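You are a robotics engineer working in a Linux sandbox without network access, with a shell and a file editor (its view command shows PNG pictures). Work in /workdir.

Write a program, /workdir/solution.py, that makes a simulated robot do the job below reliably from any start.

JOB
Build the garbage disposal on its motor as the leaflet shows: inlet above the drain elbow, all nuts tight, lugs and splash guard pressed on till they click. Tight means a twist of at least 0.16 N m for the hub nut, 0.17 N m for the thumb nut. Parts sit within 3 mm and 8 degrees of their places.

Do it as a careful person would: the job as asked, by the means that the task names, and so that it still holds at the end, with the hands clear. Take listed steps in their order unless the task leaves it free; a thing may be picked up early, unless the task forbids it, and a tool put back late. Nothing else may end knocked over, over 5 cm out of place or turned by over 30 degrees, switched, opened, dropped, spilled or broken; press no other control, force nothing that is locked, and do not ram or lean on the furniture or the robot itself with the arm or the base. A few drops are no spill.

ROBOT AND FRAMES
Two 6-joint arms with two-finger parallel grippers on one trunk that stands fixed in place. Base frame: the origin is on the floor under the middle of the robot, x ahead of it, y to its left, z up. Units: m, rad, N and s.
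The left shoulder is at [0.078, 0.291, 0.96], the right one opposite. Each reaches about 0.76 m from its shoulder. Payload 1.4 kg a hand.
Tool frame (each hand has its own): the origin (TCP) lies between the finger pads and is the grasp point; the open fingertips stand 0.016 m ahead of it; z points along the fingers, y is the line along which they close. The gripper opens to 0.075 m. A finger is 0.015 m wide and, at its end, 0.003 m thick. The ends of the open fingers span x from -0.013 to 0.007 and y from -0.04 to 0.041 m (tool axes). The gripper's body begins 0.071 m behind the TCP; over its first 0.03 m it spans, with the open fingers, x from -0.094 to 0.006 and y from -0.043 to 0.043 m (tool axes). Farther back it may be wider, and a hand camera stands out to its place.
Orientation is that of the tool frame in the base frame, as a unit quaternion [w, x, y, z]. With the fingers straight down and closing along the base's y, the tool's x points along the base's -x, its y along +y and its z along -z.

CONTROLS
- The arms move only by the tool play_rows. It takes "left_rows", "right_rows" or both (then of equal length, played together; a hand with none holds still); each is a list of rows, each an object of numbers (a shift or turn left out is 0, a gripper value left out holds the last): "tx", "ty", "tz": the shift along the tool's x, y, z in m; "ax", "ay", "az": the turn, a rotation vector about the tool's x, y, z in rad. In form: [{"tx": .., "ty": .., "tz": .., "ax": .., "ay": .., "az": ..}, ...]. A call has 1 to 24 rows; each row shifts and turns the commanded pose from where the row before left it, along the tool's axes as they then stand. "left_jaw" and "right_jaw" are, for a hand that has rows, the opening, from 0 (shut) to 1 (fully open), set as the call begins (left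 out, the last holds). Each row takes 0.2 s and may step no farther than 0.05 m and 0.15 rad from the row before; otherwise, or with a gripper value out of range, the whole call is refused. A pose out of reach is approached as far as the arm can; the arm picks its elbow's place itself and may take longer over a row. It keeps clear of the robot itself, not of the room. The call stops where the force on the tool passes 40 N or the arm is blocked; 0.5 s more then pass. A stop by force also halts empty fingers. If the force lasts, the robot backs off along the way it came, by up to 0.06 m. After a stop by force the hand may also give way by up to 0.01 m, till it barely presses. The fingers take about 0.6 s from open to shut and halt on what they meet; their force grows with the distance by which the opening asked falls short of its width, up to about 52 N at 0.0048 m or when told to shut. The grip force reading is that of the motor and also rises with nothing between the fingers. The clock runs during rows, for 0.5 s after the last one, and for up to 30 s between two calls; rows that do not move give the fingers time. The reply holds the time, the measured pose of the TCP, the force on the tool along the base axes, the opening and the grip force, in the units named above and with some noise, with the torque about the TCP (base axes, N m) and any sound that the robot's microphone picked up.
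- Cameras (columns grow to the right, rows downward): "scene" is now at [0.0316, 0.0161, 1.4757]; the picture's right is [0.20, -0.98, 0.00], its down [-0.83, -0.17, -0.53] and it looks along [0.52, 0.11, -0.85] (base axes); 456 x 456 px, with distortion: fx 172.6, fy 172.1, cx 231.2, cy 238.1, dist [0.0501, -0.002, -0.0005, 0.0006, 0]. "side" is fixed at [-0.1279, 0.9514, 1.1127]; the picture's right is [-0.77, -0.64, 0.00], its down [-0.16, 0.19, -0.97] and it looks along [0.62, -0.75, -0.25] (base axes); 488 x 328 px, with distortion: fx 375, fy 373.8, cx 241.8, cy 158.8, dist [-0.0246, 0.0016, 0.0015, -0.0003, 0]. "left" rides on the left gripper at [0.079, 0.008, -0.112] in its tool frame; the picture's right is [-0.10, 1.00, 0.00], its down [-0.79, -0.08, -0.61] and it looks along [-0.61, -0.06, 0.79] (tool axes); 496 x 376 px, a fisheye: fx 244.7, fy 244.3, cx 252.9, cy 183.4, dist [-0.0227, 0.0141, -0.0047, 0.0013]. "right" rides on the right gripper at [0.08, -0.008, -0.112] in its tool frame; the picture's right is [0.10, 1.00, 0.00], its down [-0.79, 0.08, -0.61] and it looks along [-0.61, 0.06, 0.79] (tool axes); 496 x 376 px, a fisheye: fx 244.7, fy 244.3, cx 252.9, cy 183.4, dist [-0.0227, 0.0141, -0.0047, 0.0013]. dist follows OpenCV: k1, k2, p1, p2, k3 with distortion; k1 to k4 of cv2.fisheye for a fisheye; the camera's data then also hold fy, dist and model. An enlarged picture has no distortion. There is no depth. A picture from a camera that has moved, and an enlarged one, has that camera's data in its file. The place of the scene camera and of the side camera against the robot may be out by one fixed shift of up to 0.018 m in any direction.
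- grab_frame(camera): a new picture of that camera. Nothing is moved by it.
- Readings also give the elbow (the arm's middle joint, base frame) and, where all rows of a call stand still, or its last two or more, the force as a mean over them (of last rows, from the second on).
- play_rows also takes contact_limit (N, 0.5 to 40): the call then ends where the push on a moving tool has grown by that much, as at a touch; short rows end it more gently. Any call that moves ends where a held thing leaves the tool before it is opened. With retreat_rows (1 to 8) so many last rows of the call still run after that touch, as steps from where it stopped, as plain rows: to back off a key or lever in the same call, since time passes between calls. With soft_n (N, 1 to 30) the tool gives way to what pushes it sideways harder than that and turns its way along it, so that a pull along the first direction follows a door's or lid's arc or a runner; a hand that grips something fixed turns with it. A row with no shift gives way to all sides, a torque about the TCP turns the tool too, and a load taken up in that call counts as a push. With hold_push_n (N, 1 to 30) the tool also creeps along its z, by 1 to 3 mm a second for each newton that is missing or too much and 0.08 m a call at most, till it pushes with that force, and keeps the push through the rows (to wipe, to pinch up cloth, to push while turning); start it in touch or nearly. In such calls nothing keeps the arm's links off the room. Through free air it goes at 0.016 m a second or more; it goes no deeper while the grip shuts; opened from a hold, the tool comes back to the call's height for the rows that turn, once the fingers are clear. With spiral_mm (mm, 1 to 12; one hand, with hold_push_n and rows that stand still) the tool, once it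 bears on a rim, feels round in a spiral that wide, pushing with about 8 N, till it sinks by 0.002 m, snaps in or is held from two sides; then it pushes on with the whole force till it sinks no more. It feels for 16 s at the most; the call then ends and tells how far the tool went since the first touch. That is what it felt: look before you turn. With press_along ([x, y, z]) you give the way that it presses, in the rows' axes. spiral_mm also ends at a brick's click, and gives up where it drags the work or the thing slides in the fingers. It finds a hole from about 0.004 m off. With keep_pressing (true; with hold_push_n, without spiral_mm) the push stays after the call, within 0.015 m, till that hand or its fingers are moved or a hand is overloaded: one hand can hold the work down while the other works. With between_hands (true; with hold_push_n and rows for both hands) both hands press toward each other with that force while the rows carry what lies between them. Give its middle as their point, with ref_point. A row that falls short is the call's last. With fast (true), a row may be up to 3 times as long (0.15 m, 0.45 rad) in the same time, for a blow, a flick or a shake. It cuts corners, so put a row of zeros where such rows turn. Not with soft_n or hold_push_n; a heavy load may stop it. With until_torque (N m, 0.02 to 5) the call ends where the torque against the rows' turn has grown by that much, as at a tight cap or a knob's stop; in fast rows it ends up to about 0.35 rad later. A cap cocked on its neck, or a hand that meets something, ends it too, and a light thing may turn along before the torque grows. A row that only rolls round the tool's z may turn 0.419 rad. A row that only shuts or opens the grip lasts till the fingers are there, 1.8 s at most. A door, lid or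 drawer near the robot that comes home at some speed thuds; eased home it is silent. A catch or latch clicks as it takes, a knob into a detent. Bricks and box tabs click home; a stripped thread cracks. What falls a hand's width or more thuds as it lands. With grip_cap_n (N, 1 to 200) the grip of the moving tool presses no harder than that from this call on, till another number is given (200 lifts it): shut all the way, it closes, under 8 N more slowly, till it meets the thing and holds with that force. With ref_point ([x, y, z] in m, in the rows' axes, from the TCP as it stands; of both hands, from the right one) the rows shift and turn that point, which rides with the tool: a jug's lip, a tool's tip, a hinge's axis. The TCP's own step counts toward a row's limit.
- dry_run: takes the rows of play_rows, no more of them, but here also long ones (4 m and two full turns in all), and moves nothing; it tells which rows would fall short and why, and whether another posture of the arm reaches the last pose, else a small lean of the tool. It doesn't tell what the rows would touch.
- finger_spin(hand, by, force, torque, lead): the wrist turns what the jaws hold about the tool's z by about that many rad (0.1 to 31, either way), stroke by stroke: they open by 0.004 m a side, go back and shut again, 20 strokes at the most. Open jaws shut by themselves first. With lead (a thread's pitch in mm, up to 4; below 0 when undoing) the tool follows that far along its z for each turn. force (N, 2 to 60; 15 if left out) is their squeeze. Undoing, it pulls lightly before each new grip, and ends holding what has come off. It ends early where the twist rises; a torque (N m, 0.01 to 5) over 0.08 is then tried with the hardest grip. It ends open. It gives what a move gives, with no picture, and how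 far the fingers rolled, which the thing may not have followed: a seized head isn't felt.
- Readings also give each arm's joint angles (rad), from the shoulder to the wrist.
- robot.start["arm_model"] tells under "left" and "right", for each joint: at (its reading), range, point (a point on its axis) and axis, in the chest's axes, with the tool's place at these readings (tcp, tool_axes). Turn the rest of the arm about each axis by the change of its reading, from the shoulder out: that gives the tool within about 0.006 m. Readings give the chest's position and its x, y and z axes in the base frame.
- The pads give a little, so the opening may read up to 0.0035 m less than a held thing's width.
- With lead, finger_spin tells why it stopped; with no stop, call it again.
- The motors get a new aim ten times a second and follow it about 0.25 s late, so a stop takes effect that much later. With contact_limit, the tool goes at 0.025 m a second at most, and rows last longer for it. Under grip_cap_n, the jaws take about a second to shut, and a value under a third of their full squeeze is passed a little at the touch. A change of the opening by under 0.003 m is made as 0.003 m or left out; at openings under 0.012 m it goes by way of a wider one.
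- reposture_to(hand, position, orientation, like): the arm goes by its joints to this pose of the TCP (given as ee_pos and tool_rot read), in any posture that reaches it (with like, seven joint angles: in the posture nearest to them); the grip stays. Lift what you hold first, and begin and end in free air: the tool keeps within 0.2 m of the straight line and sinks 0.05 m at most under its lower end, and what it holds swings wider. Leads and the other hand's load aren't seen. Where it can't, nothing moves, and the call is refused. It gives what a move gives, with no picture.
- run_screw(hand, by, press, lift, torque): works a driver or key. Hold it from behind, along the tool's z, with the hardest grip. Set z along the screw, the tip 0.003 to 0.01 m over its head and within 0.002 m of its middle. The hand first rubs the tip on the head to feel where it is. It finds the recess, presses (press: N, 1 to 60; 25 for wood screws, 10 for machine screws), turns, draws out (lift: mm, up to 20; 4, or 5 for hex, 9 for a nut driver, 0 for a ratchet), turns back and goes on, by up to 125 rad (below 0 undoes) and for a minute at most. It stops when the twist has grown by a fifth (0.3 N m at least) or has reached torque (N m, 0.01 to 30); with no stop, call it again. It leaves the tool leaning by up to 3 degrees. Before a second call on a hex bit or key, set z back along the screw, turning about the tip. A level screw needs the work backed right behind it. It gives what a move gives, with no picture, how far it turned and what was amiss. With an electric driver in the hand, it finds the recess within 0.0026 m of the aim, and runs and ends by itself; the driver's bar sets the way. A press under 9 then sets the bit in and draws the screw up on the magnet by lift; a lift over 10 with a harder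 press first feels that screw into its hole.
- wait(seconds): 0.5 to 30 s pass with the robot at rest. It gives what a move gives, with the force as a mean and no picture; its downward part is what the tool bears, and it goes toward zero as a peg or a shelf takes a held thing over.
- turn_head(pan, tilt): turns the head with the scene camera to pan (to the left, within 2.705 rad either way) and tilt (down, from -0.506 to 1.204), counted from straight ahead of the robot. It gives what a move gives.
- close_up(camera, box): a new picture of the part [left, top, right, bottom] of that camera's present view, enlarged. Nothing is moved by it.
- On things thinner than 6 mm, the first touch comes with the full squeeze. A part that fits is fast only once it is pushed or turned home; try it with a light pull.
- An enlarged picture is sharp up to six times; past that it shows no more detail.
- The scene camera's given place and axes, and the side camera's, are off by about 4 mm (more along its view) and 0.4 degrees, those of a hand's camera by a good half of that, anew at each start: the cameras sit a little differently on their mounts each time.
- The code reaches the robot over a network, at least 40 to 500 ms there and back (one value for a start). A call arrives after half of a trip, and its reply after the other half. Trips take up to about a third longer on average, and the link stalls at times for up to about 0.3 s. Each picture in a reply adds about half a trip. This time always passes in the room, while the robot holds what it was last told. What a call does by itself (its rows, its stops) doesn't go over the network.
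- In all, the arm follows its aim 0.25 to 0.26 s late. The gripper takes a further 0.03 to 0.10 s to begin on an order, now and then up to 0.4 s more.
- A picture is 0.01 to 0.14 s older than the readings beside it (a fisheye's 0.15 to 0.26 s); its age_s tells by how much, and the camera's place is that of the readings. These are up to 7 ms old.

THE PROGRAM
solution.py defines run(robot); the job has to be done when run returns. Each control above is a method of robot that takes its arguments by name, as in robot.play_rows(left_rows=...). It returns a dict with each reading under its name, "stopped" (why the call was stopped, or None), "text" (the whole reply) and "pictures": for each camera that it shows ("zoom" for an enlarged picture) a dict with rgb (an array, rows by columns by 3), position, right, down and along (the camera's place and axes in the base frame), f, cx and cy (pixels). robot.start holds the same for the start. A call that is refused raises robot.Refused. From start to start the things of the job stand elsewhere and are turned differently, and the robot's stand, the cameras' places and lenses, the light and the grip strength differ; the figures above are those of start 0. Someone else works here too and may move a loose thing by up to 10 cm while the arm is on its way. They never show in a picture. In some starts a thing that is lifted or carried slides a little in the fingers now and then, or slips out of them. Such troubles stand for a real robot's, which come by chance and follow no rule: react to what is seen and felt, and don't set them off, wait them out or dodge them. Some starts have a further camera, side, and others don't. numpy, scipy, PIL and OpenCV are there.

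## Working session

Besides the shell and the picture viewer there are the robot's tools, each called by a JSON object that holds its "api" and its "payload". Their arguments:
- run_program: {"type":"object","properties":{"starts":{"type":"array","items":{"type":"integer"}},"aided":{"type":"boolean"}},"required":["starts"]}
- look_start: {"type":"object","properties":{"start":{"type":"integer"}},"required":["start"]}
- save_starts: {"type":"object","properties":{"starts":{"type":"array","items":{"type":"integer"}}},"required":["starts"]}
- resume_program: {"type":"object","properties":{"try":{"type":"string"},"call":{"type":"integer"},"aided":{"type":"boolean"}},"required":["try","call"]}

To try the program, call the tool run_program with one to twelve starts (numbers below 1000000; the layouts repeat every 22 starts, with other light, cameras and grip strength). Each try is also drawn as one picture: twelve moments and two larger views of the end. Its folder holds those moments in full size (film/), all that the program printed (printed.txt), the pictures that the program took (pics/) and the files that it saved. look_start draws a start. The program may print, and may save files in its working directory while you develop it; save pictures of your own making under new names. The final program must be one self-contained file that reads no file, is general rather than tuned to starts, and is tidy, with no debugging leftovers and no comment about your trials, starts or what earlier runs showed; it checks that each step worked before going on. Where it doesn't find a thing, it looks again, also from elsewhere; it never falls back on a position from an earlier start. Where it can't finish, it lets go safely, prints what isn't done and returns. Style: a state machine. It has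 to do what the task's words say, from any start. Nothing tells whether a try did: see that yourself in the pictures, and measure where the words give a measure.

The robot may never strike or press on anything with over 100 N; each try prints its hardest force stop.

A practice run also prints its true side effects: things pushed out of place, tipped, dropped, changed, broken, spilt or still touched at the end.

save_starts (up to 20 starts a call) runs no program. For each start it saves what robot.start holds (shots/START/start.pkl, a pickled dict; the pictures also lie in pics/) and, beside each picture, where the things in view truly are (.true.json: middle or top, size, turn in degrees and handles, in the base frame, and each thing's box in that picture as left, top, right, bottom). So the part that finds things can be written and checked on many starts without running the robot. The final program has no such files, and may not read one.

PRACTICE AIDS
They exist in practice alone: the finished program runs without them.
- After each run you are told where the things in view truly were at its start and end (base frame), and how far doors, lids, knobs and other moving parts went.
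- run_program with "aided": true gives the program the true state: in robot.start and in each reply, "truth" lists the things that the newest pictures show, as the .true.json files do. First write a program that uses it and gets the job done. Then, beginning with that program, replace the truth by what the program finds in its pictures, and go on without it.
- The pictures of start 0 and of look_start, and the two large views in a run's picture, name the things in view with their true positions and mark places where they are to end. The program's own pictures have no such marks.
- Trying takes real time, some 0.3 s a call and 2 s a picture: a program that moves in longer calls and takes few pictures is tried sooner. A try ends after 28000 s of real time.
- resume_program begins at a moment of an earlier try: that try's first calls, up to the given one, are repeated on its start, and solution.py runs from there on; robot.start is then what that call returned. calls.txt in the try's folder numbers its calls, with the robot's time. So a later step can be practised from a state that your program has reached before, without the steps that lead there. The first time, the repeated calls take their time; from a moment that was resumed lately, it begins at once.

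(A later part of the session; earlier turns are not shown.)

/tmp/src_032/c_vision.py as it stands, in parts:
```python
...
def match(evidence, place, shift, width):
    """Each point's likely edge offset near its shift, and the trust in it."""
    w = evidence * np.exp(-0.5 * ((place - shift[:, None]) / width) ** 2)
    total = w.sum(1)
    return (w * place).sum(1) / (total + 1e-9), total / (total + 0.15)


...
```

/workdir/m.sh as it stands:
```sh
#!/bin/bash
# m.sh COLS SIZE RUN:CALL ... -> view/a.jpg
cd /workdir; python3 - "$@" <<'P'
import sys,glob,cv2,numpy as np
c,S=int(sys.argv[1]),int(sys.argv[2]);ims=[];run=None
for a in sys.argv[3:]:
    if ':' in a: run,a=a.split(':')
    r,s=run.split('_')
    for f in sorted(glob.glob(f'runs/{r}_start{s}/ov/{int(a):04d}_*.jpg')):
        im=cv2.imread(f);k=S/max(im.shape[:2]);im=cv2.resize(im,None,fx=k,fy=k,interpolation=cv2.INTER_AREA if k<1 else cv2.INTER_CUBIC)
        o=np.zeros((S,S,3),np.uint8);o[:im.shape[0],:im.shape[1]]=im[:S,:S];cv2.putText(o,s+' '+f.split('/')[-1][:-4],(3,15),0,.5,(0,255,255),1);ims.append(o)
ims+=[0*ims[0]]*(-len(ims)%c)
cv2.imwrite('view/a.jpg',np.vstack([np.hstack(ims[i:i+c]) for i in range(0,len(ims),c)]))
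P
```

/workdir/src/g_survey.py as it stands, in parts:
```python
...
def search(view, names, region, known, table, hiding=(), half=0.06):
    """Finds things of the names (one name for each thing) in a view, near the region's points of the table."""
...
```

```bash
cd /workdir && cat src/g_survey.py
```

```text
# ---------------------------------------------------------------- finding things

COUNTS = {'motor': 1, 'hopper': 1, 'gasket': 1, 'grind ring': 1, 'mounting ring': 1, 'turntable': 1,
          'splash guard': 1, 'stopper': 1, 'seal': 1, 'lug': 2, 'hub nut': 1, 'thumb nut': 3}


def grid(spacing, lo=(-0.12, -1.1), hi=(0.95, 1.1)):
    x, y = np.meshgrid(np.arange(lo[0], hi[0], spacing), np.arange(lo[1], hi[1], spacing))
    return np.c_[x.ravel(), y.ravel(), np.full(x.size, TABLE_Z)]


def reach_to(X):
    """The level distance of points from the nearer arm's base."""
    return np.min([norm((X - arm_base(side))[..., :2]) for side in SIDES.values()], axis=0)


def colours_at(view, X):
    """Brightness, red over green and green over blue (all as logs) at those of the points that are in view."""
    uv = view.project(X)
    u, v = np.round(uv[view.inside(uv, 1)]).astype(int).T
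    r, g, b = view.smooth(1.0)[0][v, u].T
    return np.c_[g, r - g, g - b]


def table_colour(view, X):
    """The colour of the table: the widest bright and warm stretch among the points."""
    seen = colours_at(view, X)
    warmth = np.exp(seen[:, 0]) * (np.clip(seen[:, 1], -1, 0.25) + np.clip(seen[:, 2], -1, 0.3))
    return np.median(seen[warmth >= np.percentile(warmth, 75)], axis=0)


def like_table(seen, table):
    d = seen - table
    return (d[:, 0] > -1.0) & (np.abs(d[:, 1]) < 0.07) & (np.abs(d[:, 2]) < 0.09)


def table_around(view, thing, table, others):
    """The colour of the table round a thing, or None if it is not the table that shows there."""
    ring = np.array([thing.at + (thing.kind.radius + 0.008) * heading(a) for a in np.arange(0, 6.28, 0.2)])
    ring[:, 2] = TABLE_Z
    around = colours_at(view, ring[~hidden(view, ring, [thing.solid, *others])])
    plain = like_table(around, table)
    return np.median(around[plain], axis=0) if plain.sum() >= max(3, 0.45 * len(around)) else None


def looks_right(view, thing, table, others):
    """Whether a thing has its colour and lies on the table."""
    mesh = thing.kind.mesh
    tops = apply(thing.T, mesh.quads.mean(1))[mesh.quad_normals @ thing.T[2, :3] > 0.7]
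    own = colours_at(view, tops[~hidden(view, tops, [thing.solid, *others])])
    around = table_around(view, thing, table, others)
    if len(own) < 3 or around is None:
        return False
    light, red, yellow = np.median(own, axis=0) - around
    thing.dbg = (light, red, yellow)  #DBG
    warmth = red + yellow
    black = -0.6 < warmth < 0.06 and light < -0.4
    steel = -0.6 < warmth < (0.02 if thing.name == 'grind ring' else -0.04) and light > -0.42
    return {'gasket': red > 0.35, 'seal': warmth < -0.6, 'lug': yellow > 0.1, 'thumb nut': black,
            'splash guard': black}.get(thing.name, steel)


def face(view, thing, T, others, weight=1.0):
    """Adds what a view of the motor or the hopper at T tells of its three like headings, by how well its pipe shows
    in each. Turns the thing to the likeliest one, and gives T turned likewise."""
    steps = [flat(0, 0, 0, k * 120 * DEG) for k in range(3)]
    for k, S in enumerate(T @ step for step in steps):
        X, along = outline(view, PIPES[thing.name], S, [(thing.kind.mesh, S), *others], 2000)[:2]
        if len(X):
            evidence, place = edge_evidence(view, *edge_normals(view, S, X, along), 5, 1.0)
            gain = ((evidence * np.exp(-0.5 * (place / 2) ** 2)).max(1) - 0.4).sum()
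            thing.headings[k] += weight * gain / view.scale_at(thing.at) / MM
    note('face', thing.name, *thing.headings)  #DBG
    k = np.argmax(thing.headings)
    thing.T, thing.headings = thing.T @ steps[k], np.roll(thing.headings, -k)
    return T @ steps[k]


def overhead(views, X, scale=900):
    """One view straight down on the points of the table, from views that were taken from one place."""
    T = pose(views[0].T[:3, 3], np.diag([1.0, -1.0, -1.0]))
    f = scale * (T[2, 3] - TABLE_Z)
    uv = (X - T[:3, 3])[:, :2] * (scale, -scale)
    c = 0.04 * scale - uv.min(0)
    size = tuple(int(n) for n in np.ptp(uv, axis=0) + 0.08 * scale)
    total = np.zeros((size[1], size[0], 4), np.float32)
    for view in views:
        ramps = [np.minimum(np.arange(n), np.arange(n)[::-1]).clip(0, 30) / 30 for n in view.rgb.shape[:2]]
        weight = np.outer(*ramps)[..., None].astype(np.float32) ** 2
        intrinsics = [np.array([[k, 0, m[0]], [0, k, m[1]], [0, 0, 1]]) for k, m in ((f, c), (view.f, view.c))]
        warp = intrinsics[0] @ T[:3, :3].T @ view.T[:3, :3] @ np.linalg.inv(intrinsics[1])
        total += cv2.warpPerspective(np.dstack([view.rgb * weight, weight]), warp, size)
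    return View(np.round(total[..., :3] / (total[..., 3:] + 1e-6)).astype(np.uint8), T, f, *c)


def likely_poses(view, kind, cells, half, others, count):
    """The poses on the table, within half of one of the cells' poses, at which a kind's outline fits best."""
    found = []
    for T in cells:
        middle = apply(T, kind.mesh.middle)
        scale = view.scale_at(middle)
        near = [(m, S) for m, S in others if norm(view.project(S[:3, 3]) - view.project(middle)) < 0.3 * scale]
        shrink = int(np.clip(kind.radius * scale / 16, 2, 4))
        for score, shift in sweep(view, kind.mesh, T, near if half < 0.04 else (), half * scale, shrink, 3):
            found.append((score, shifted(T, view.on_plane(view.project(middle) + shift, middle[2]) - middle)))
    best = []
    for score, T in sorted(found, key=lambda c: -c[0]):
        if len(best) < count and all(norm(T[:3, 3] - S[:3, 3]) > 0.015 + 0.2 * kind.radius for S in best):
            best.append(T)
    return best


def all_yaws(kind):
    return np.arange(0, kind.period - 1e-6, 12 * DEG) if kind.period else np.zeros(1)


def grounded(view, kind, T):
    """The pose on the table at which a thing shows at the same place in the view as at T."""
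    middle = view.on_plane(view.project(apply(T, kind.mesh.middle)), TABLE_Z + kind.mesh.middle[2])
    return flat(*middle[:2], TABLE_Z, yaw_of(T))


def overlap(a, b):
    """Whether two things on the table would stand in each other's way."""
    if b.name == 'leaflet':
        x, y, _ = apply(inv(b.T), a.at)
        return abs(y) < 0.21 and -a.kind.foot < x < 0.2
    return norm((a.at - b.at)[:2]) < a.kind.foot + b.kind.foot - 0.004


def search(view, names, region, known, table, hiding=(), half=0.06):
    """Finds things of the names (one name for each thing) in a view, near the region's points of the table."""
    cells = [flat(*(2 * half * c)) for c in np.unique(np.round(region[:, :2] / (2 * half)), axis=0)]
    found = []
    for group in (set(PIPES), set(COUNTS) - set(PIPES)):
        others = [t.solid for t in known + found] + list(hiding)
        rivals = []
        for name in sorted(group & set(names)):
            kind = KINDS[name]
            big = kind.radius > 0.03
            least = 0.66 if 'nut' in name else 0.56
            starts = [T @ flat(0, 0, 0, a * DEG) for T in cells for a in ((0, 45, 90, 135) if name == 'lug' else (0,))]
            things = [Thing(name, T) for T in likely_poses(view, kind, starts, half + 0.006, others, 12 if big else 60)]
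            likely = (t for t in things if not any(overlap(t, u) for u in known + found)
                      and (name in PIPES or looks_right(view, t, table, others)))
            for thing in itertools.islice(likely, names.count(name) + (2 if big else 4)):
                cov = spread((10, 10, 5) if big else (3, 3, 0.5), (0.2, 0.2, 7))
                fit = locate(view, kind.mesh, thing.T, cov, others, all_yaws(kind), 5 if name in PIPES else 3)
                thing.T = fit.T
                if name in PIPES and fit.score > 0.4:
                    T = face(view, thing, fit.T, others, 0.5)
                    fit = refine(view, kind.mesh, T, T, cov, others, (3, 2, 1.5))
                thing.T = grounded(view, kind, fit.T)
                whole = len(outline(view, kind.mesh, fit.T)[0])
                ok = looks_right(view, thing, table, others)  #DBG
                note('   cand', name, thing.T, fit.score, fit.points, whole, ok, *getattr(thing, 'dbg', ()))  #DBG
                if fit.score > least and fit.points > 0.55 * whole and looks_right(view, thing, table, others):
                    rivals.append((fit.score, thing))
        for score, thing in sorted(rivals, key=lambda c: -c[0]):
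            wanted = names.count(thing.name) > sum(t.name == thing.name for t in found)
            if wanted and not any(overlap(thing, t) for t in found):
                found.append(thing)
    return found


class Head:
    """The scene camera."""

    def __init__(self, robot):
        self.robot, self.lens = robot, robot.start['pictures']['scene']
        self.T = camera_pose(self.lens)
        self.table = self.bare = None

    def wide_view(self):
        picture = self.robot.grab_frame(camera='scene')['pictures']['scene']
        rgb, f, cx, cy = straightened(picture, 1.3 * picture['f'], (700, 640))
        return View(rgb, self.T, f, cx, cy)

    def enlarged(self, box):
        picture = self.robot.close_up(camera='scene', box=[float(x) for x in box])['pictures']['zoom']
        return View(picture['rgb'], self.T, picture['f'], picture['cx'], picture['cy'])

    def close_view(self, centre, radius):
        return self.enlarged(box_round(self.lens, apply(inv(self.T), centre), radius))

    def find_table(self, view):
        """Learns the table's colour, and gives the points of it that show in a wide view."""
        X = grid(0.015)
        X = X[(reach_to(X) < 0.82) & view.inside(view.project(X), 2)]
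        self.table = table_colour(view, X[(X[:, 0] > 0.25) & (reach_to(X) < 0.65)])
        seen = colours_at(view, X)
        X = X[like_table(seen, self.table) & (seen[:, 0] > self.table[0] - 0.7)]
        crowd = (norm(X[:, None, :2] - X[:, :2]) < 0.035).sum(1)
        return X[crowd >= 13]

    def table_view(self, X):
        """A sharp view from above on the points of the table."""
        size = self.lens['rgb'].shape[1]
        rim = np.concatenate([X + 0.02 * heading(a) for a in np.arange(4) * np.pi / 2])
        uv = np.clip(lens_pixels(self.lens, apply(inv(self.T), rim)), 4, size - 4)
        side, views = 0.45 * self.lens['f'], []
        for row in np.unique((uv[:, 1] - uv[:, 1].min()) // side):
            top = uv[:, 1].min() + row * side
            u = uv[(uv[:, 1] >= top) & (uv[:, 1] < top + side), 0]
            for left in u.min() + side * np.unique((u - u.min()) // side):
                corner = np.minimum((left - 4, top - 4), size - side - 8)
                views.append(self.enlarged([*corner, *(corner + side + 8)]))
        return overhead(views, X)

    def find_leaflet(self, view, hiding):
        kind = KINDS['leaflet']
        X = grid(0.14, hi=(1.05, 1.1))
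        cells = [flat(*p, bearing(p) + a * DEG) for p in X[(norm(X[:, :2]) > 0.5) & (reach_to(X) < 0.9)]
                 for a in range(-42, 43, 7)]
        fits = [locate(view, kind.mesh, T, spread((20, 20, 8), (0.5, 0.5, 6)), hiding, np.array([0, -4, 4]) * DEG)
                for T in likely_poses(view, kind, cells, 0.075, (), 4)]
        face_points = np.array([(0.5 * s, y, 0.866 * s) for s in np.arange(0.01, 0.3, 0.02)
                                for y in np.arange(-0.2, 0.21, 0.02)])
        for fit in sorted(fits, key=lambda f: -f.score):
            X = apply(fit.T, face_points)
            seen = colours_at(view, X[~hidden(view, X, hiding)])[:, 0] - self.table[0]
            note('leaflet', fit.score, fit.points, fit.T, len(seen), np.median(seen), seen.std())  #DBG
            if fit.score > 0.8 and len(seen) > 100 and np.median(seen) > -0.45 and seen.std() > 0.12:
                return [Thing('leaflet', fit.T)]
        return []

    def straighten(self, view, things):
        """Corrects the camera's height and lean so that the big things stand on the table, and measures all anew."""
        eye = self.T[:3, 3]
        parts = [t for t in things if t.name != 'leaflet']
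        H, g = np.diag(np.array([12 * MM, 0.4 * DEG, 0.4 * DEG]) ** -2), np.zeros(3)
        for thing in (t for t in parts if t.kind.radius > 0.03):
            others = [t.solid for t in things if t is not thing]
            fit = refine(view, thing.kind.mesh, thing.T, thing.T, spread(20, (0.5, 0.5, 3)), others, (3, 2, 1.5))
            thing.T = fit.T
            row = np.array([1, (thing.at - eye)[1], -(thing.at - eye)[0]])
            weight = 1 / (fit.cov[2, 2] + (2 * MM) ** 2)
            H, g = H + weight * np.outer(row, row), g + weight * row * (TABLE_Z - thing.at[2])
        rise, roll, pitch = np.linalg.solve(H, g)
        change = nudge(self.T, np.array([0, 0, rise, roll, pitch, 0])) @ inv(self.T)
        note('straighten', rise * 1e3, roll / DEG, pitch / DEG)  #DBG
        self.T, view.T = change @ self.T, change @ view.T
        for thing in things:
            thing.T = grounded(view, thing.kind, change @ thing.T)
        for thing in parts:
            others = [t.solid for t in things if t is not thing]
            fit = refine(view, thing.kind.mesh, thing.T, thing.T, spread((3, 3, 0.2), (0.1, 0.1, 5)), others, (2, 1.5))
            thing.T = level(fit.T, TABLE_Z)
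```

```bash
cd /workdir && cat > dg.sh <<'P'
#!/bin/bash
# dg.sh RUN... : digest of logs
cd /workdir; python3 - "$@" <<'Q'
import sys,re,glob
for d in sorted(sum([glob.glob('runs/%s*'%a) for a in sys.argv[1:]],[])):
    L=open(d+'/log.txt').read().splitlines();print('#####',d)
    cur=None;out=[]
    def flush():
        if out: print(cur,':',' '.join(out))
    tw=[];miss=0;pushes=[]
    for l in L:
        w=l.split()
        if len(w)<3: continue
        if w[2]=='==':
            m=re.match(r'.*== (\w+) (.*) real',l);st,seat=m.group(1),m.group(2)
            if miss: out.append('m%d'%miss);miss=0
            if tw: out.append('tw(%s)'%','.join(tw[-3:]));tw=[]
            if pushes: out.append('F(%s)'%pushes[-1]);pushes=[]
            if st=='choose': continue
            if seat!=cur: flush();out=[];cur=seat;out.append('@'+w[0])
            if st not in('plan','fetch','insert','inspect','make_room','run_down','tighten'): out.append(st)
        elif w[2]=='miss': miss+=1
        elif w[2]=='twist': tw.append(w[3])
        elif w[2]=='push': pushes.append(w[3]+'/'+w[4])
        elif w[2]=='HEARD': out.append('<%s>'%' '.join(w[3:])[:12])
        elif w[2]=='SETBACK': out.append('!!'+' '.join(w[3:9]))
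        elif w[2]=='sink':
            z=float(l.split('[')[1].split()[2]);out.append('s%.0f'%z)
        elif w[2] in('part','sight','hold','assembly','self','motor'):
            sc=[float(x) for x in w[3:7] if re.fullmatch(r'[\d.]+',x)]
            s=sc[1] if w[2]=='hold' and len(sc)>1 else sc[0] if sc else 1
            if s<0.55: out.append('%s=%.2f'%(w[2],s))
        elif w[2]=='wrench': out.append('w%s%s'%(w[3][0],w[5]))
        elif w[2] in('RESTART','CRASH','END'): out.append(' '.join(w[2:]))
    flush()
Q
P
chmod +x dg.sh; ./dg.sh 042
```

```text
##### runs/042_start42
None : @0 start calibrate hunt
seal : @49 move_aside self=0.51 hold=0.49 move_aside hold=0.53 hold=0.51 pull s30 s22 m5
turntable : @135 s16 s0 m6
lug : @164 s1 <snap> m6 F(22/28.2) move_aside s0 <snap> m7 F(18/28.3) revisit
hub nut : @254 s7 m4 screw wl3.14 tw(0.24,0.38,0.46)
grind ring : @325 s7 s-0 m6
gasket : @354 s16 m4
hopper : @378 self=0.54 s7 s-0 m5
thumb nut : @408 s6 m4 screw wr1.2 tw(0.39,0.42,0.47) part=0.54 hold=0.52 hold=0.50 hold=0.50 s6 m7 screw wl3.5 tw(0.47,0.39,0.44) hold=0.54 s6 m7 assembly=0.50 part=0.51 revisit screw wr3.5 tw(0.34,0.4,0.44)
mounting ring : @674 s13 s1 m5
splash guard : @701 s4 s1 m6 press <snap> F(22/24.8) part=0.44
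stopper : @742 self=0.50 assembly=0.54 s14 s12 s11 s14 s14 s12 s11 assembly=0.55 s13 s2 m20
None : @811 finish END []
##### runs/042_start43
None : @0 start calibrate hunt
seal : @52 s27 s17 m6
turntable : @81 s16 s0 m6
lug : @109 s0 <snap> m7 F(18/28) s0 <snap> m7 F(22/39.3)
hub nut : @178 s7 m4 screw wr3.14 tw(0.3,0.38,0.53)
grind ring : @244 s8 s-1 m5
gasket : @271 move_aside s14 m6
hopper : @323 move_aside s7 s-1 m12
thumb nut : @389 s6 m5 assembly=0.53 screw wr3.1 tw(0.41,0.4,0.44) s8 s8 s6 m11 screw wr1 assembly=0.50 tw(0.29,0.37,0.48) assembly=0.47 s4 m7 screw wr3.5 tw(0.36,0.43,0.46)
mounting ring : @672 s10 s0 m7
splash guard : @704 s2 s1 m4 press <snap> F(22/27.1)
stopper : @742 !!the right arm stopped in row recover review s13 s12 s1 m7
None : @798 finish END []
##### runs/042_start46
None : @0 start calibrate hunt
seal : @56 pull pull self=0.52 s29 s22 m4
turntable : @115 s17 s0 m5
lug : @141 s-1 <snap> m6 F(22/29.2) move_aside self=0.53 s0 <snap> m3 F(18/29)
hub nut : @219 self=0.55 self=0.52 s7 m5 screw wl3.14 tw(0.31,0.41,0.49)
grind ring : @288 s8 s-0 m5
gasket : @314 self=0.51 s14 m4
hopper : @339 move_aside sight=0.15 !!the hopper is not where it recover review move_aside s4 s1 m5
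thumb nut : @405 s6 m5 screw wl2.2 assembly=0.45 tw(0.33,0.41,0.43) assembly=0.48 hold=0.54 hold=0.53 s6 m5 screw wl3 tw(0.25,0.51,0.46) assembly=0.46 s5 m7 screw wl3.5 tw(0.35,0.37,0.43)
mounting ring : @622 s14 s0 m7
splash guard : @654 sight=0.54 hold=0.54 s4 s0 m5 press <snap> F(26/28.1)
stopper : @696 self=0.54 s5 s1 m4
None : @720 finish END []
##### runs/042_start50
None : @0 start calibrate
seal : @43 move_aside move_aside sight=0.03 !!the lug is not where it recover review move_aside pull s27 s23 s23 m5
turntable : @156 s20 s0 m7
lug : @186 s-1 <snap> m4 F(22/42.6) s1 <snap> m3 F(18/34.4)
hub nut : @243 s8 m3 screw wl3.14 tw(0.3,0.37,0.44)
grind ring : @308 s6 s-0 m6
gasket : @336 s16 m4
hopper : @360 pull move_aside s6 s2 m7
thumb nut : @429 s5 m3 assembly=0.53 screw wl3.5 tw(0.37,0.38,0.48) s6 m4 screw wl2.4 assembly=0.51 tw(0.42,0.42,0.5) assembly=0.47 s6 m7 screw wl3.5 tw(0.39,0.39,0.46)
mounting ring : @646 move_aside s13 s-0 m7
splash guard : @698 move_aside s3 s1 m6 press <snap> F(26/35.2)
stopper : @761 s7 s1 m5
None : @788 finish END []
```

```bash
cd /workdir && awk '$1>=735' runs/042_start42/log.txt | cut -c1-130; echo; awk '$1>=775' runs/042_start43/log.txt | grep -v cand | cut -c1-130
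```

```text
736 1354 push 10 24.8 [-0.3 -0.8 -0.8 | 0.1 -0.1 -0.5] [1.0 -0.5 8.6]
737 1356 push 14 24.8 [-1.5 -0.1 -2.2 | 0.3 0.1 -0.6] [-2.5 0.2 11.8]
738 1358 push 18 24.8 [-1.9 -0.2 -3.5 | 0.4 0.2 -0.7] [-0.7 -0.4 14.8]
739 1359 HEARD snap
739 1359 push 22 24.8 [-2.8 -0.7 -5.9 | 0.9 0.5 -0.9] [-1.5 -0.9 19.5]
741 1362 == inspect splash guard real 3601 cpu 108
742 1362 assembly 0.607 164 [0.8 2.5 0.9 | -0.6 1.3 -0.3]
742 1362 part splash guard 0.441 607 [-0.7 -0.7 -0.6 | 0.9 -0.6 0.6]
742 1362 == choose splash guard real 3603 cpu 109
742 1362 == plan stopper real 3603 cpu 109
742 1362 plan stopper 0.68 right 38 0.7 True
742 1362 == fetch stopper real 3604 cpu 109
743 1369 travel left 20 (89.3 461.3 999.3 y131 l178.6) [-2.4 -3.3 -1.5 | 0.5 -0.2 0.1]
744 1374 travel right 19 (384.8 -151.4 811.9 y62 l142.0) [-4.0 -0.3 -4.6 | -0.5 0.5 0.3]
745 1374 self right 0.694 93 [0.5 -0.0 0.3 | 0.1 0.1 -0.2]
746 1374 sight stopper 0.78 718 [-0.8 -0.4 0.6 | -0.0 0.2 -0.6]
747 1377    arrive [0.8 1.7 3.3 | 0.5 -0.5 0.0]
748 1378    arrive [0.3 0.7 1.0 | 0.2 -0.1 0.1]
749 1381 at grasp [-0.5 0.4 0.2 | 0.1 -0.1 -0.1]
750 1382 gap 0.0204 [-0.3 0.5 0.4 | 0.0 -0.1 -0.1]
752 1383 hold stopper 1 0.67 667 1 [-0.1 0.1 -0.2 | -0.4 0.1 -0.0]
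753 1388 travel right 18 (409.3 25.2 1027.1 y37 l141.8) [0.3 4.9 -1.2 | 0.3 -0.3 -0.2]
754 1388 self right 0.502 132 [0.5 -0.7 -0.1 | -0.5 1.2 1.7]
755 1388 hold stopper 1 0.7 667 1 [0.1 -0.1 0.1 | -0.1 0.1 -0.5]
755 1388 == insert stopper real 3651 cpu 111
756 1388 assembly 0.543 169 [0.1 0.8 1.0 | -0.5 0.4 -0.4]
756 1388 miss [0.7 6.1 -10.8 | 0.1 0.1 -0.0]
758 1392 assembly 0.565 167 [-0.8 2.0 1.0 | -0.3 0.3 -0.5]
758 1392 miss [-0.6 4.1 1.9 | 0.6 -0.6 0.0]
760 1394 assembly 0.566 166 [-1.0 1.0 2.0 | -0.0 0.5 -0.5]
760 1394 miss [-0.3 -0.6 1.7 | 0.5 -0.0 -0.0]
762 1397 assembly 0.572 171 [-0.3 1.9 1.0 | -0.4 0.2 -0.6]
762 1397 miss [0.6 0.4 2.1 | 0.2 -0.3 0.0]
764 1400 assembly 0.56 165 [-0.6 1.9 1.4 | -0.4 0.3 -0.4]
764 1400 miss [0.3 -0.8 -0.3 | -0.1 0.2 -0.0]
766 1402 assembly 0.551 164 [-0.3 1.5 1.4 | -0.3 0.4 -0.6]
766 1402 miss [-0.7 -1.2 -3.0 | -0.1 0.2 -0.0]
768 1404 assembly 0.553 167 [-0.4 1.4 1.2 | -0.4 0.7 -0.1]
768 1404 miss [0.5 -0.6 1.9 | -0.2 0.2 0.0]
769 1404 hold stopper 1 0.675 667 1 [0.1 -0.2 -0.2 | -0.4 0.1 -0.8]
770 1407   sink to 7 [0.0 1.1 13.8 | 0.3 -0.5 -0.2] [0.1 0.5 3.3]
771 1409   sink to -2 [0.3 0.3 12.5 | 0.6 -0.9 0.0] [-1.7 0.3 6.0]
772 1411   sink to -5 [-0.3 -0.1 10.9 | 1.1 -1.0 -0.1] [-8.0 -7.0 0.1]
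774 1413 hold stopper 1 0.68 666 1 [-0.3 -0.0 0.3 | -0.0 -0.7 -0.1]
775 1413 assembly 0.565 168 [0.4 0.6 0.9 | -0.1 0.4 -0.6]
775 1413 miss [-0.6 -1.2 -7.1 | -0.5 0.7 0.0]
777 1416 assembly 0.589 176 [0.3 1.1 1.0 | -0.3 0.3 -0.7]
777 1416 miss [-1.3 0.6 -2.6 | -0.3 0.3 0.0]
779 1418 assembly 0.57 166 [-0.1 0.8 1.2 | -0.2 0.6 -0.7]
779 1418 miss [-0.0 -0.1 2.7 | 0.2 -0.1 -0.0]
781 1420 assembly 0.569 163 [-0.0 0.9 1.3 | -0.2 0.6 -0.7]
781 1420 miss [0.4 0.9 0.2 | 0.0 -0.1 0.0]
783 1423 assembly 0.562 173 [-0.3 1.5 0.3 | -0.1 -0.1 -0.3]
783 1423 miss [-1.0 0.6 -1.2 | 0.0 -0.9 0.0]
785 1425 assembly 0.572 167 [-0.8 2.3 1.0 | -0.5 0.5 -0.3]
785 1425 miss [0.6 0.2 3.6 | -0.1 0.5 -0.0]
787 1428 assembly 0.564 162 [-0.3 1.5 1.1 | -0.0 0.1 -0.9]
787 1428 miss [1.2 -1.0 -1.6 | 0.3 0.0 -0.0]
788 1428 hold stopper 1 0.686 666 1 [0.1 0.0 -0.2 | -0.6 0.1 -0.7]
789 1431   sink to 7 [0.3 1.0 14.2 | 0.1 -0.1 0.0] [1.3 0.5 2.8]
790 1433   sink to 4 [0.7 0.7 13.6 | 0.5 -0.5 0.1] [1.0 0.6 3.1]
791 1435   sink to -2 [0.5 0.6 12.2 | 0.9 -1.0 0.2] [-1.6 -1.2 4.1]
792 1437   sink to -5 [-0.4 -0.5 11.2 | 0.8 -0.8 0.1] [1.9 1.9 7.1]
794 1438 hold stopper 1 0.689 665 1 [-0.4 -0.0 0.5 | -0.2 -0.9 -0.3]
795 1438 assembly 0.557 170 [0.2 1.0 0.7 | -0.1 0.5 -0.3]
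795 1438 miss [-0.4 -0.7 -5.0 | -0.9 1.4 0.0]
797 1441 assembly 0.549 162 [-0.4 0.9 1.7 | -0.0 0.3 -0.5]
797 1441 miss [-1.4 0.1 0.4 | -0.1 -0.1 0.0]
799 1444 assembly 0.57 168 [-0.7 1.7 1.2 | -0.2 0.4 -0.5]
799 1444 miss [0.1 1.6 -1.0 | -0.1 -0.2 0.0]
801 1446 assembly 0.568 167 [0.1 1.4 0.8 | -0.3 0.4 -0.2]
801 1446 miss [0.5 -1.0 -0.4 | -0.1 -0.1 0.0]
803 1448 assembly 0.554 168 [0.6 0.5 1.1 | -0.1 0.3 -0.7]
803 1448 miss [0.0 -1.3 0.9 | 0.2 -0.1 -0.0]
805 1451 assembly 0.583 171 [0.1 1.4 1.3 | -0.4 0.4 -0.6]
805 1451 miss [-0.6 0.2 0.8 | -0.2 -0.1 0.0]
806 1451 hold stopper 1 0.686 666 1 [0.1 -0.0 -0.1 | -0.7 0.0 -0.9]
807 1454   sink to 7 [-0.4 -0.3 12.7 | 0.4 -0.2 -0.1] [0.1 0.9 1.8]
808 1456   sink to -2 [-2.1 -1.4 1.5 | 0.2 -0.2 -0.0] [-7.1 -6.9 -4.0]
810 1458 == inspect stopper real 3862 cpu 119
811 1458 assembly 0.57 185 [-0.8 1.7 -0.1 | -0.6 -0.3 -0.5]
811 1458 part stopper 0.802 315 [-1.2 -1.0 1.2 | 1.2 -0.1 -2.1]
811 1458 == choose stopper real 3864 cpu 119
811 1458 == finish None real 3864 cpu 119
814 1466 travel right 18 (153.7 -445.5 1002.2 y46 l179.9) [0.0 0.2 -5.0 | -0.8 0.2 0.1]
814 1466 END []

776 1356 travel right 25 (485.1 -276.0 1028.0 y-2 l149.9) [-0.6 1.3 1.3 | 0.3 -0.4 0.3]
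777 1356 self right 0.715 126 [1.5 -1.4 0.3 | -0.2 0.0 0.1]
778 1356 hold stopper 1 0.766 663 1 [0.0 -0.0 -0.0 | 0.2 -0.0 0.2]
778 1356 == insert stopper real 3630 cpu 121
779 1356 assembly 0.71 188 [-1.2 1.9 0.1 | -0.1 0.1 0.0]
779 1356 miss [-1.9 3.6 -9.6 | 0.3 -0.2 -0.0]
781 1360 assembly 0.73 193 [-1.3 1.6 0.8 | 0.0 0.1 -0.2]
781 1360 miss [0.6 -0.0 4.8 | -0.0 -0.7 -0.0]
783 1362 assembly 0.722 180 [-1.3 1.0 0.7 | -0.0 -0.0 -0.1]
783 1362 miss [0.4 -0.7 0.6 | -0.1 -0.1 -0.0]
785 1364 assembly 0.725 171 [-1.2 -0.1 0.3 | 0.1 0.1 -0.3]
785 1364 miss [0.3 -1.6 -0.5 | 0.1 0.2 -0.0]
787 1367 assembly 0.709 180 [-1.1 0.3 0.2 | -0.2 0.2 -0.2]
787 1367 miss [0.6 0.5 -1.0 | -0.0 0.2 -0.0]
789 1369 assembly 0.72 182 [-1.1 1.0 0.3 | -0.1 0.2 -0.2]
789 1369 miss [0.7 1.4 -0.9 | 0.1 -0.0 -0.0]
791 1372 assembly 0.699 181 [-1.1 0.8 0.0 | -0.2 0.2 -0.3]
791 1372 miss [-0.1 -0.0 -1.2 | 0.0 0.1 -0.0]
792 1372 hold stopper 1 0.742 662 1 [0.1 0.0 -0.2 | 0.5 0.0 0.8]
793 1375   sink to 7 [0.1 -0.8 13.4 | 0.0 -0.5 0.0] [-7.1 0.8 -0.9]
794 1377   sink to -2 [-0.2 -0.1 11.7 | -0.2 -1.3 -0.0] [0.0 0.8 3.2]
795 1379   sink to -5 [-0.3 0.2 1.1 | -0.1 -0.5 -0.1] [1.5 0.0 3.0]
797 1382 == inspect stopper real 3705 cpu 124
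798 1382 assembly 0.71 183 [-2.2 1.9 0.2 | -0.2 0.2 -0.2]
798 1382 part stopper 0.868 348 [-0.1 -0.2 0.9 | 0.3 -0.4 2.5]
798 1382 == choose stopper real 3707 cpu 124
798 1382 == finish None real 3707 cpu 124
801 1389 travel right 16 (93.6 -457.0 999.0 y-58 l177.4) [-1.7 -0.5 -2.4 | -0.1 0.4 -0.3]
801 1389 END []
```

```bash
cd /workdir && ./m.sh 3 520 042_42:742 768 811 042_43:791 798 042_46:696
```

```text
(no output)
```

View /workdir/view/a.jpg

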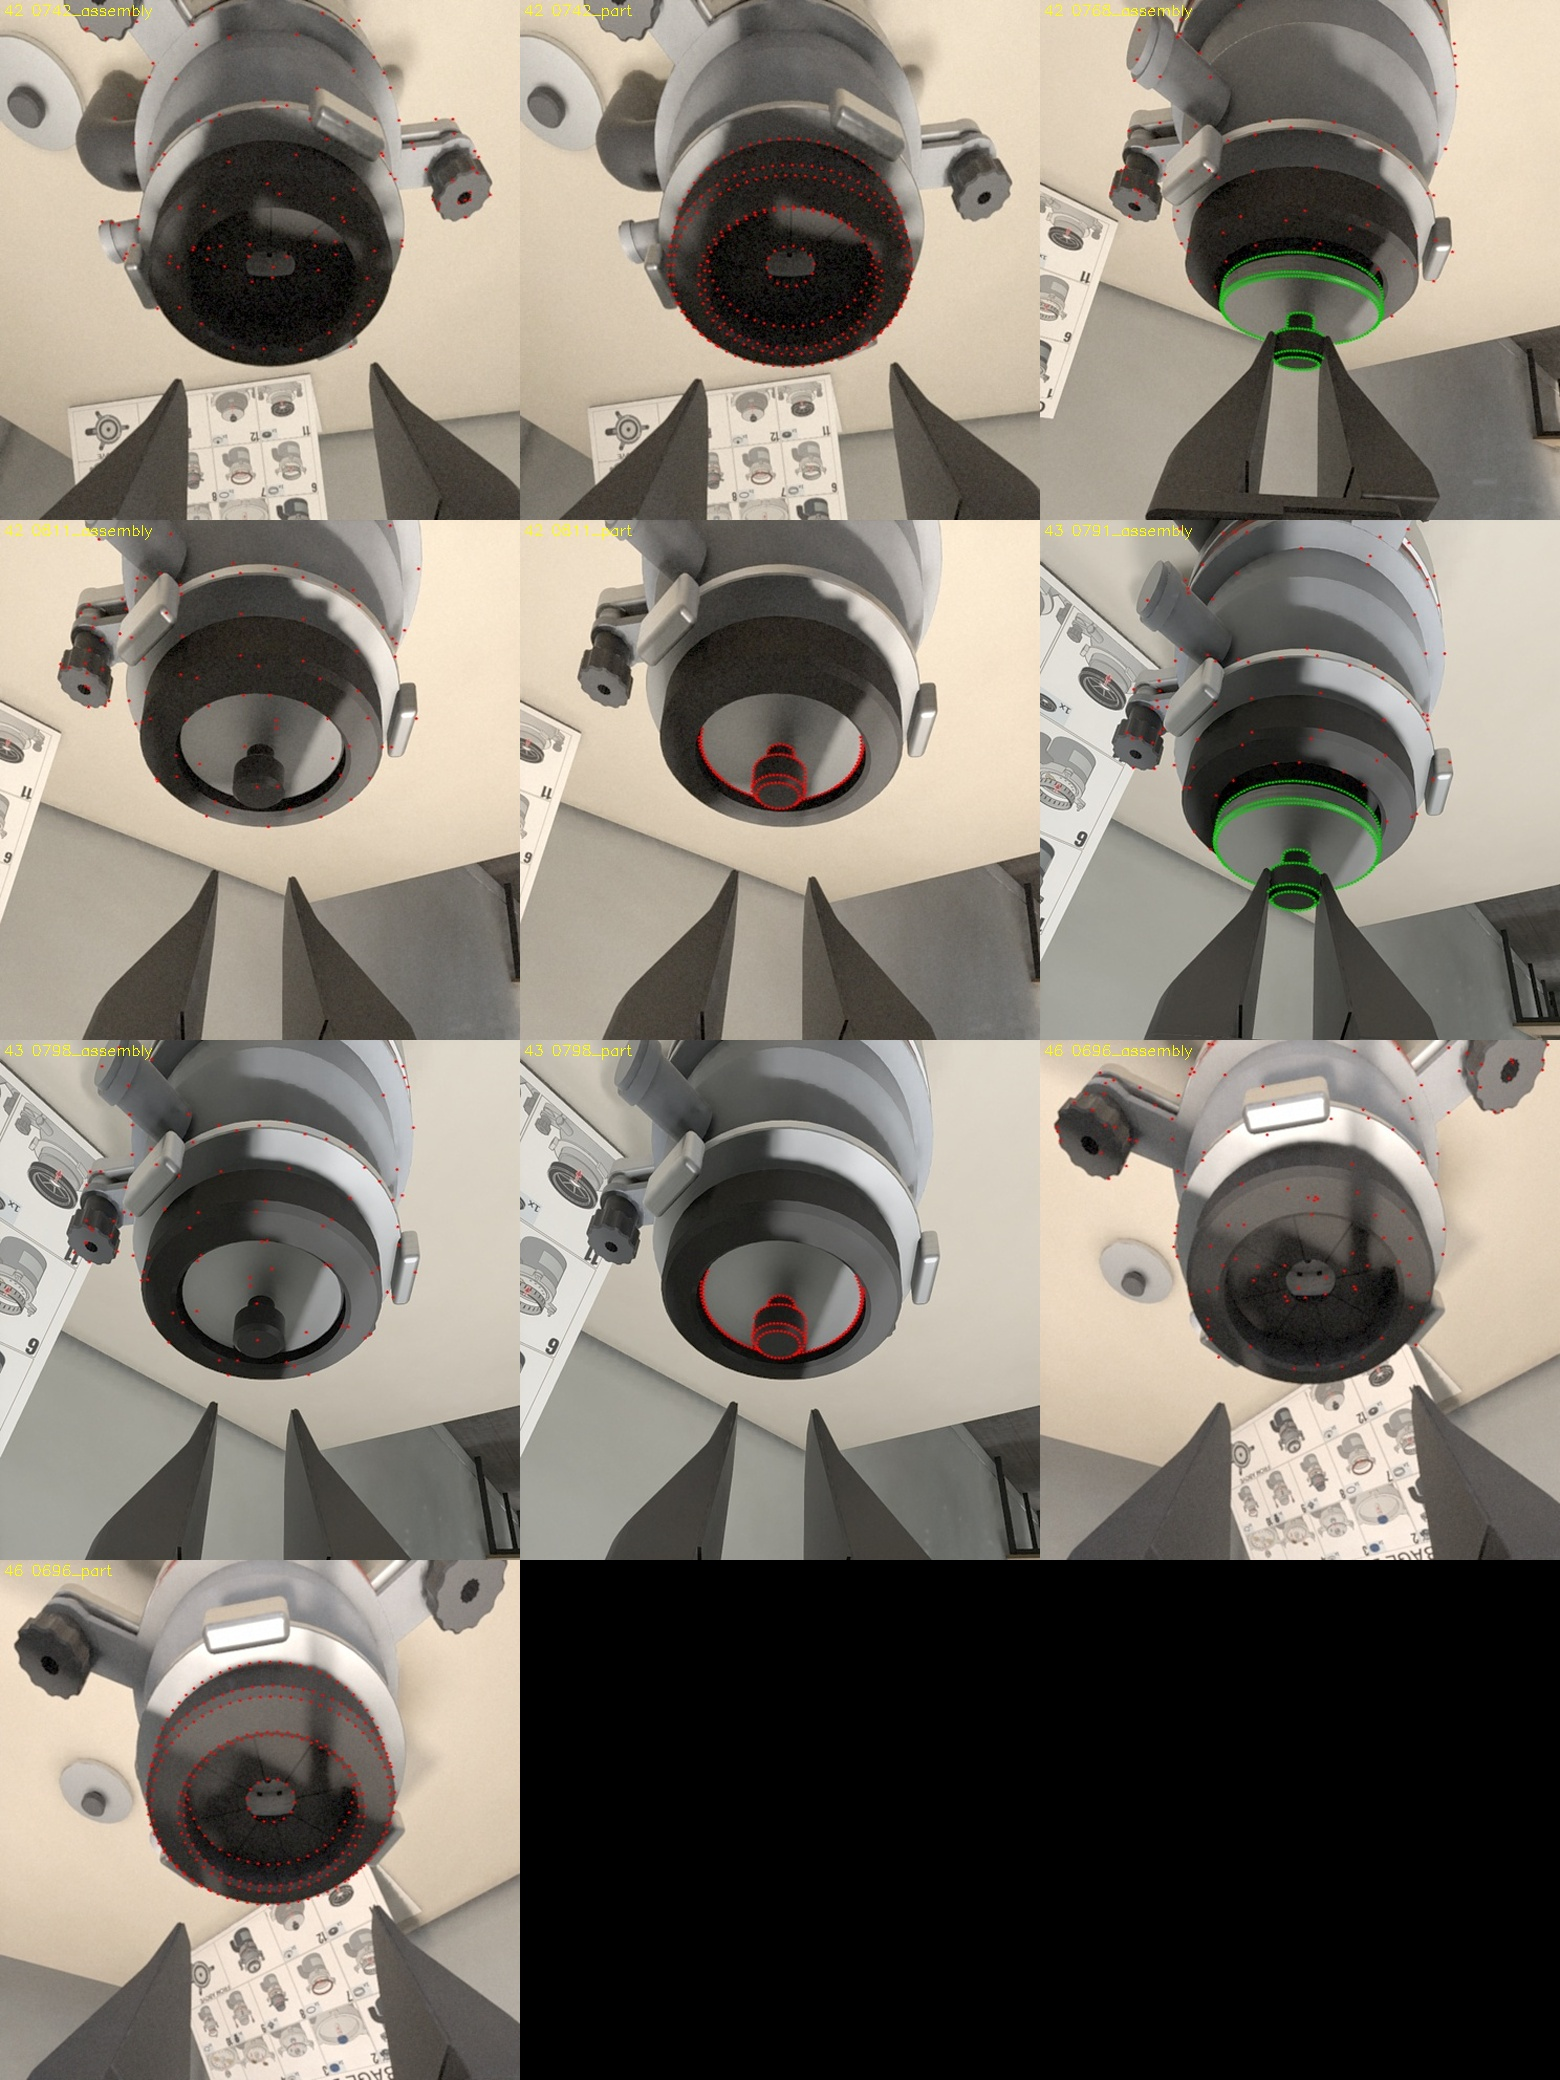

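```bash
cd /workdir && ./dg.sh 039 035 032 | grep -v "^None" | sed -e 's/tw([^)]*)//g' -e 's/[a-z]*=0\.[0-9]*//g' -e 's/  */ /g' | cut -c1-170 | grep -v "^[a-z ]* : @[0-9]* \(move_aside \|pull \)*s[0-9-]* \(s[0-9-]* \)\?m[0-9]*$"
```

```text
##### runs/032_start1
seal : @27 move_aside move_aside pull s27 s15 s11 !!the seal does not show in m6 recover review s35 s29 s19 s16 !!the seal does not show in m5 recover review s29 s0 m5
lug : @227 s-0 <snap> m3 F(22/[0.7) s0 <snap> m2 F(22/[-1.6)
hub nut : @277 s7 m4 screw wl3.14 
hopper : @396 !!the motor is not where it m1 recover review s6 s-0 m4
thumb nut : @456 s5 m7 screw wr1.3 s5 m6 screw wl3.5 s8 s6 m3 screw wr3.5 
splash guard : @734 s2 s2 m5 press <snap> F(26/[-4.3)
stopper : @773 s14 s13 s0 m3
##### runs/032_start14
seal : @37 pull !!the right arm stopped in row recover review pull s26 s0 m3
lug : @118 s-0 <snap> m3 F(18/[-0.4) move_aside s-1 <snap> m7 F(18/[0.2)
hub nut : @189 s8 m6 screw wl3.14 
thumb nut : @325 !!the thumb nut does not show recover review !!the thumb nut does not show recover review !!the thumb nut does not show recover review !!the thumb nut do
##### runs/032_start15
lug : @116 s0 <snap> m5 F(18/[-1.7) s5 s0 <snap> m3 F(22/[-5.2)
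hub nut : @172 s7 m5 screw wl3.14 
thumb nut : @309 s8 s8 m3 screw wl2.9 s6 m3 screw wl3.5 s5 m4 screw wl3.5 
mounting ring : @514 !!the mounting ring does not show m4 recover !!the mounting ring is not where recover review hunt s11 s1 m3
splash guard : @584 s5 s0 m4 press <snap> F(22/[-2.3)
##### runs/032_start3
seal : @70 move_aside move_aside pull !!the right arm stopped in row recover review pull s28 s13 s1 m3
turntable : @176 !!the right arm stopped in row recover review hunt !!the turntable cannot be found recover review hunt !!the turntable cannot be found recover review hun
##### runs/035_start24
seal : @38 pull pull s28 s24 s23 s28 s22 m18 revisit press
lug : @168 s-0 <snap> m6 F(18/29) move_aside s0 <snap> m4 F(22/28.4)
hub nut : @247 !!the left arm stopped in row recover review !!the left arm stopped in row recover review s7 m4 screw wl3.14 
thumb nut : @461 s6 m3 screw wl2.4 !!the left arm stopped in row recover review !!the left arm stopped in row recover review RESTART revisit revisit screw wl2.4 !!the fin
##### runs/035_start28
lug : @159 s-1 <snap> m3 F(18/44.3) s-0 <snap> m5 F(26/35.4)
hub nut : @217 s7 m5 screw wl3.14 
thumb nut : @411 s6 m4 screw wl3.5 s6 m5 screw wl2.5 s6 m4 screw wl3.5 
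mounting ring : @625 move_aside !!the left arm stopped in row recover review s12 s2 m3
splash guard : @692 move_aside s5 s1 m6 press <snap> F(22/35.9)
stopper : @753 s14 s13 s12 s14 s1 m13
##### runs/035_start3
seal : @31 move_aside move_aside pull s40 s40 s30 s26 s25 !!the seal does not show in m31 recover review s27 s19 m5
lug : @253 s-1 <snap> m7 F(22/25.9) s-0 <snap> m4 F(22/23.7)
hub nut : @318 s8 m3 screw wl3.14 
hopper : @436 pull !!the left arm stopped in row recover review !!no hand can bring the hopper recover review !!no hand can bring the hopper recover review !!no hand can 
##### runs/035_start39
##### runs/039_start25
lug : @156 s-0 <snap> m6 F(18/25.1) !!the lug is not where it recover review s1 <snap> m3 F(22/27.7)
hub nut : @237 s7 m3 screw wl3.14 
hopper : @350 pull !!the fingers missed the hopper recover review pull s6 s-1 m5
thumb nut : @422 s6 m4 screw wl3.4 s8 m5 screw wr3.5 s7 m7 screw wr1.6 
splash guard : @685 s5 s0 m5 press <snap> F(18/28.1) 
stopper : @726 s15 s13 s13 s0 m5
##### runs/039_start29
seal : @62 move_aside move_aside !!the lug is not where it recover review move_aside move_aside !!the left arm stopped in row recover review move_aside pull !!the fingers
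lug : @410 s-0 <snap> m14 F(18/25.8) s0 <snap> m3 F(20.4/20.4)
hub nut : @485 s8 m6 screw wr3.14 
thumb nut : @673 s6 m5 screw wr1 revisit s6 m5 screw wl3.5 s5 m5 screw wr3.5 
splash guard : @962 s4 s-0 m6 press <snap> F(22/26)
##### runs/039_start33
lug : @133 s-0 <snap> m4 F(22/30) s6 s5 s-0 <snap> m11 F(18.8/18.8)
hub nut : @207 s7 m6 screw wl3.14 
thumb nut : @379 s6 m3 screw wl1.4 revisit s6 m2 screw wl3.5 s7 m5 screw wl3.5 
splash guard : @661 s4 s1 m4 press <snap> F(22/30.7)
##### runs/039_start61
lug : @179 s0 <snap> m7 F(22/24.7) s-0 <snap> m5 F(22/34.9)
hub nut : @244 s7 m4 screw wr3.14 
hopper : @387 pull !!the fingers missed the hopper recover review pull s8 s1 m5
thumb nut : @455 s5 m2 screw wr2.4 s6 m3 screw wr0.9 s7 m3 screw wr3.5 
splash guard : @748 s6 s1 m7 press <snap> F(22/26.5)
```

```bash
cd /workdir && python3 - <<'P'
import glob,re,numpy as np
for d in sorted(glob.glob('runs/0[34][2592]_*')):
    L=open(d+'/log.txt').read().splitlines()
    idx=[i for i,l in enumerate(L) if '== insert stopper' in l]
    if not idx: continue
    i=idx[-1];tr=[l for l in L[:i] if ' travel ' in l][-1]
    y=float(re.search(r'y(-?\d+)',tr).group(1));lean=float(re.search(r' l([\d.]+)\)',tr).group(1))
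    h=np.array([np.cos(np.radians(y)),np.sin(np.radians(y))]);n=np.array([-h[1],h[0]])
    out=[]
    for l in L[i:]:
        if 'sink to' in l or 'part stopper' in l:
            v=np.array([float(x) for x in l.split('[')[1].split('|')[0].split()])
            out.append('%s(%.1f %.1f z%.0f)'%('P' if 'part' in l else '',v[:2]@h,v[:2]@n,v[2]))
    print(d,'tilt %.0f'%(180-lean),*out)
P
```

```text
runs/032_start1 tilt 30 (-0.3 -0.7 z14) (-0.2 -0.3 z13) (-0.9 -0.2 z0) P(-0.6 0.4 z1)
runs/032_start15 tilt 15 (-0.6 -1.0 z8) (-0.2 -0.3 z1) P(-0.1 -0.7 z1)
runs/035_start28 tilt 22 (0.3 0.4 z14) (0.6 0.0 z13) (-0.2 0.2 z12) (-0.1 -0.3 z14) (-0.6 -0.9 z1) P(-1.0 -0.2 z1)
runs/039_start25 tilt 38 (0.4 -0.7 z15) (0.1 0.6 z13) (-0.1 0.6 z13) (-0.5 -0.5 z0) P(-0.7 -0.1 z1)
runs/039_start29 tilt 22 (-0.2 -0.7 z6) (-0.3 0.7 z1) P(-0.5 -0.6 z1)
runs/039_start33 tilt 22 (-0.9 -0.4 z10) (0.4 -0.1 z1) P(-0.2 -0.4 z1)
runs/039_start61 tilt 30 (-1.5 -0.8 z6) (0.1 0.4 z0) P(-0.7 -0.1 z1)
runs/042_start42 tilt 38 (0.7 0.9 z14) (0.4 0.1 z12) (-0.3 0.1 z11) (0.8 0.6 z14) (1.0 0.1 z14) (0.8 0.2 z12) (-0.6 -0.2 z11) (-0.5 0.0 z13) (-2.5 0.1 z2) P(-1.6 -0.1 z1)
runs/042_start43 tilt 30 (0.1 -0.8 z13) (-0.2 -0.1 z12) (-0.3 0.2 z1) P(-0.1 -0.2 z1)
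runs/042_start46 tilt 22 (-0.8 -0.2 z5) (0.1 -0.3 z1) P(-0.6 -0.1 z2)
runs/042_start50 tilt 22 (-0.7 0.4 z7) (0.0 0.8 z1) P(-0.5 0.4 z1)
```

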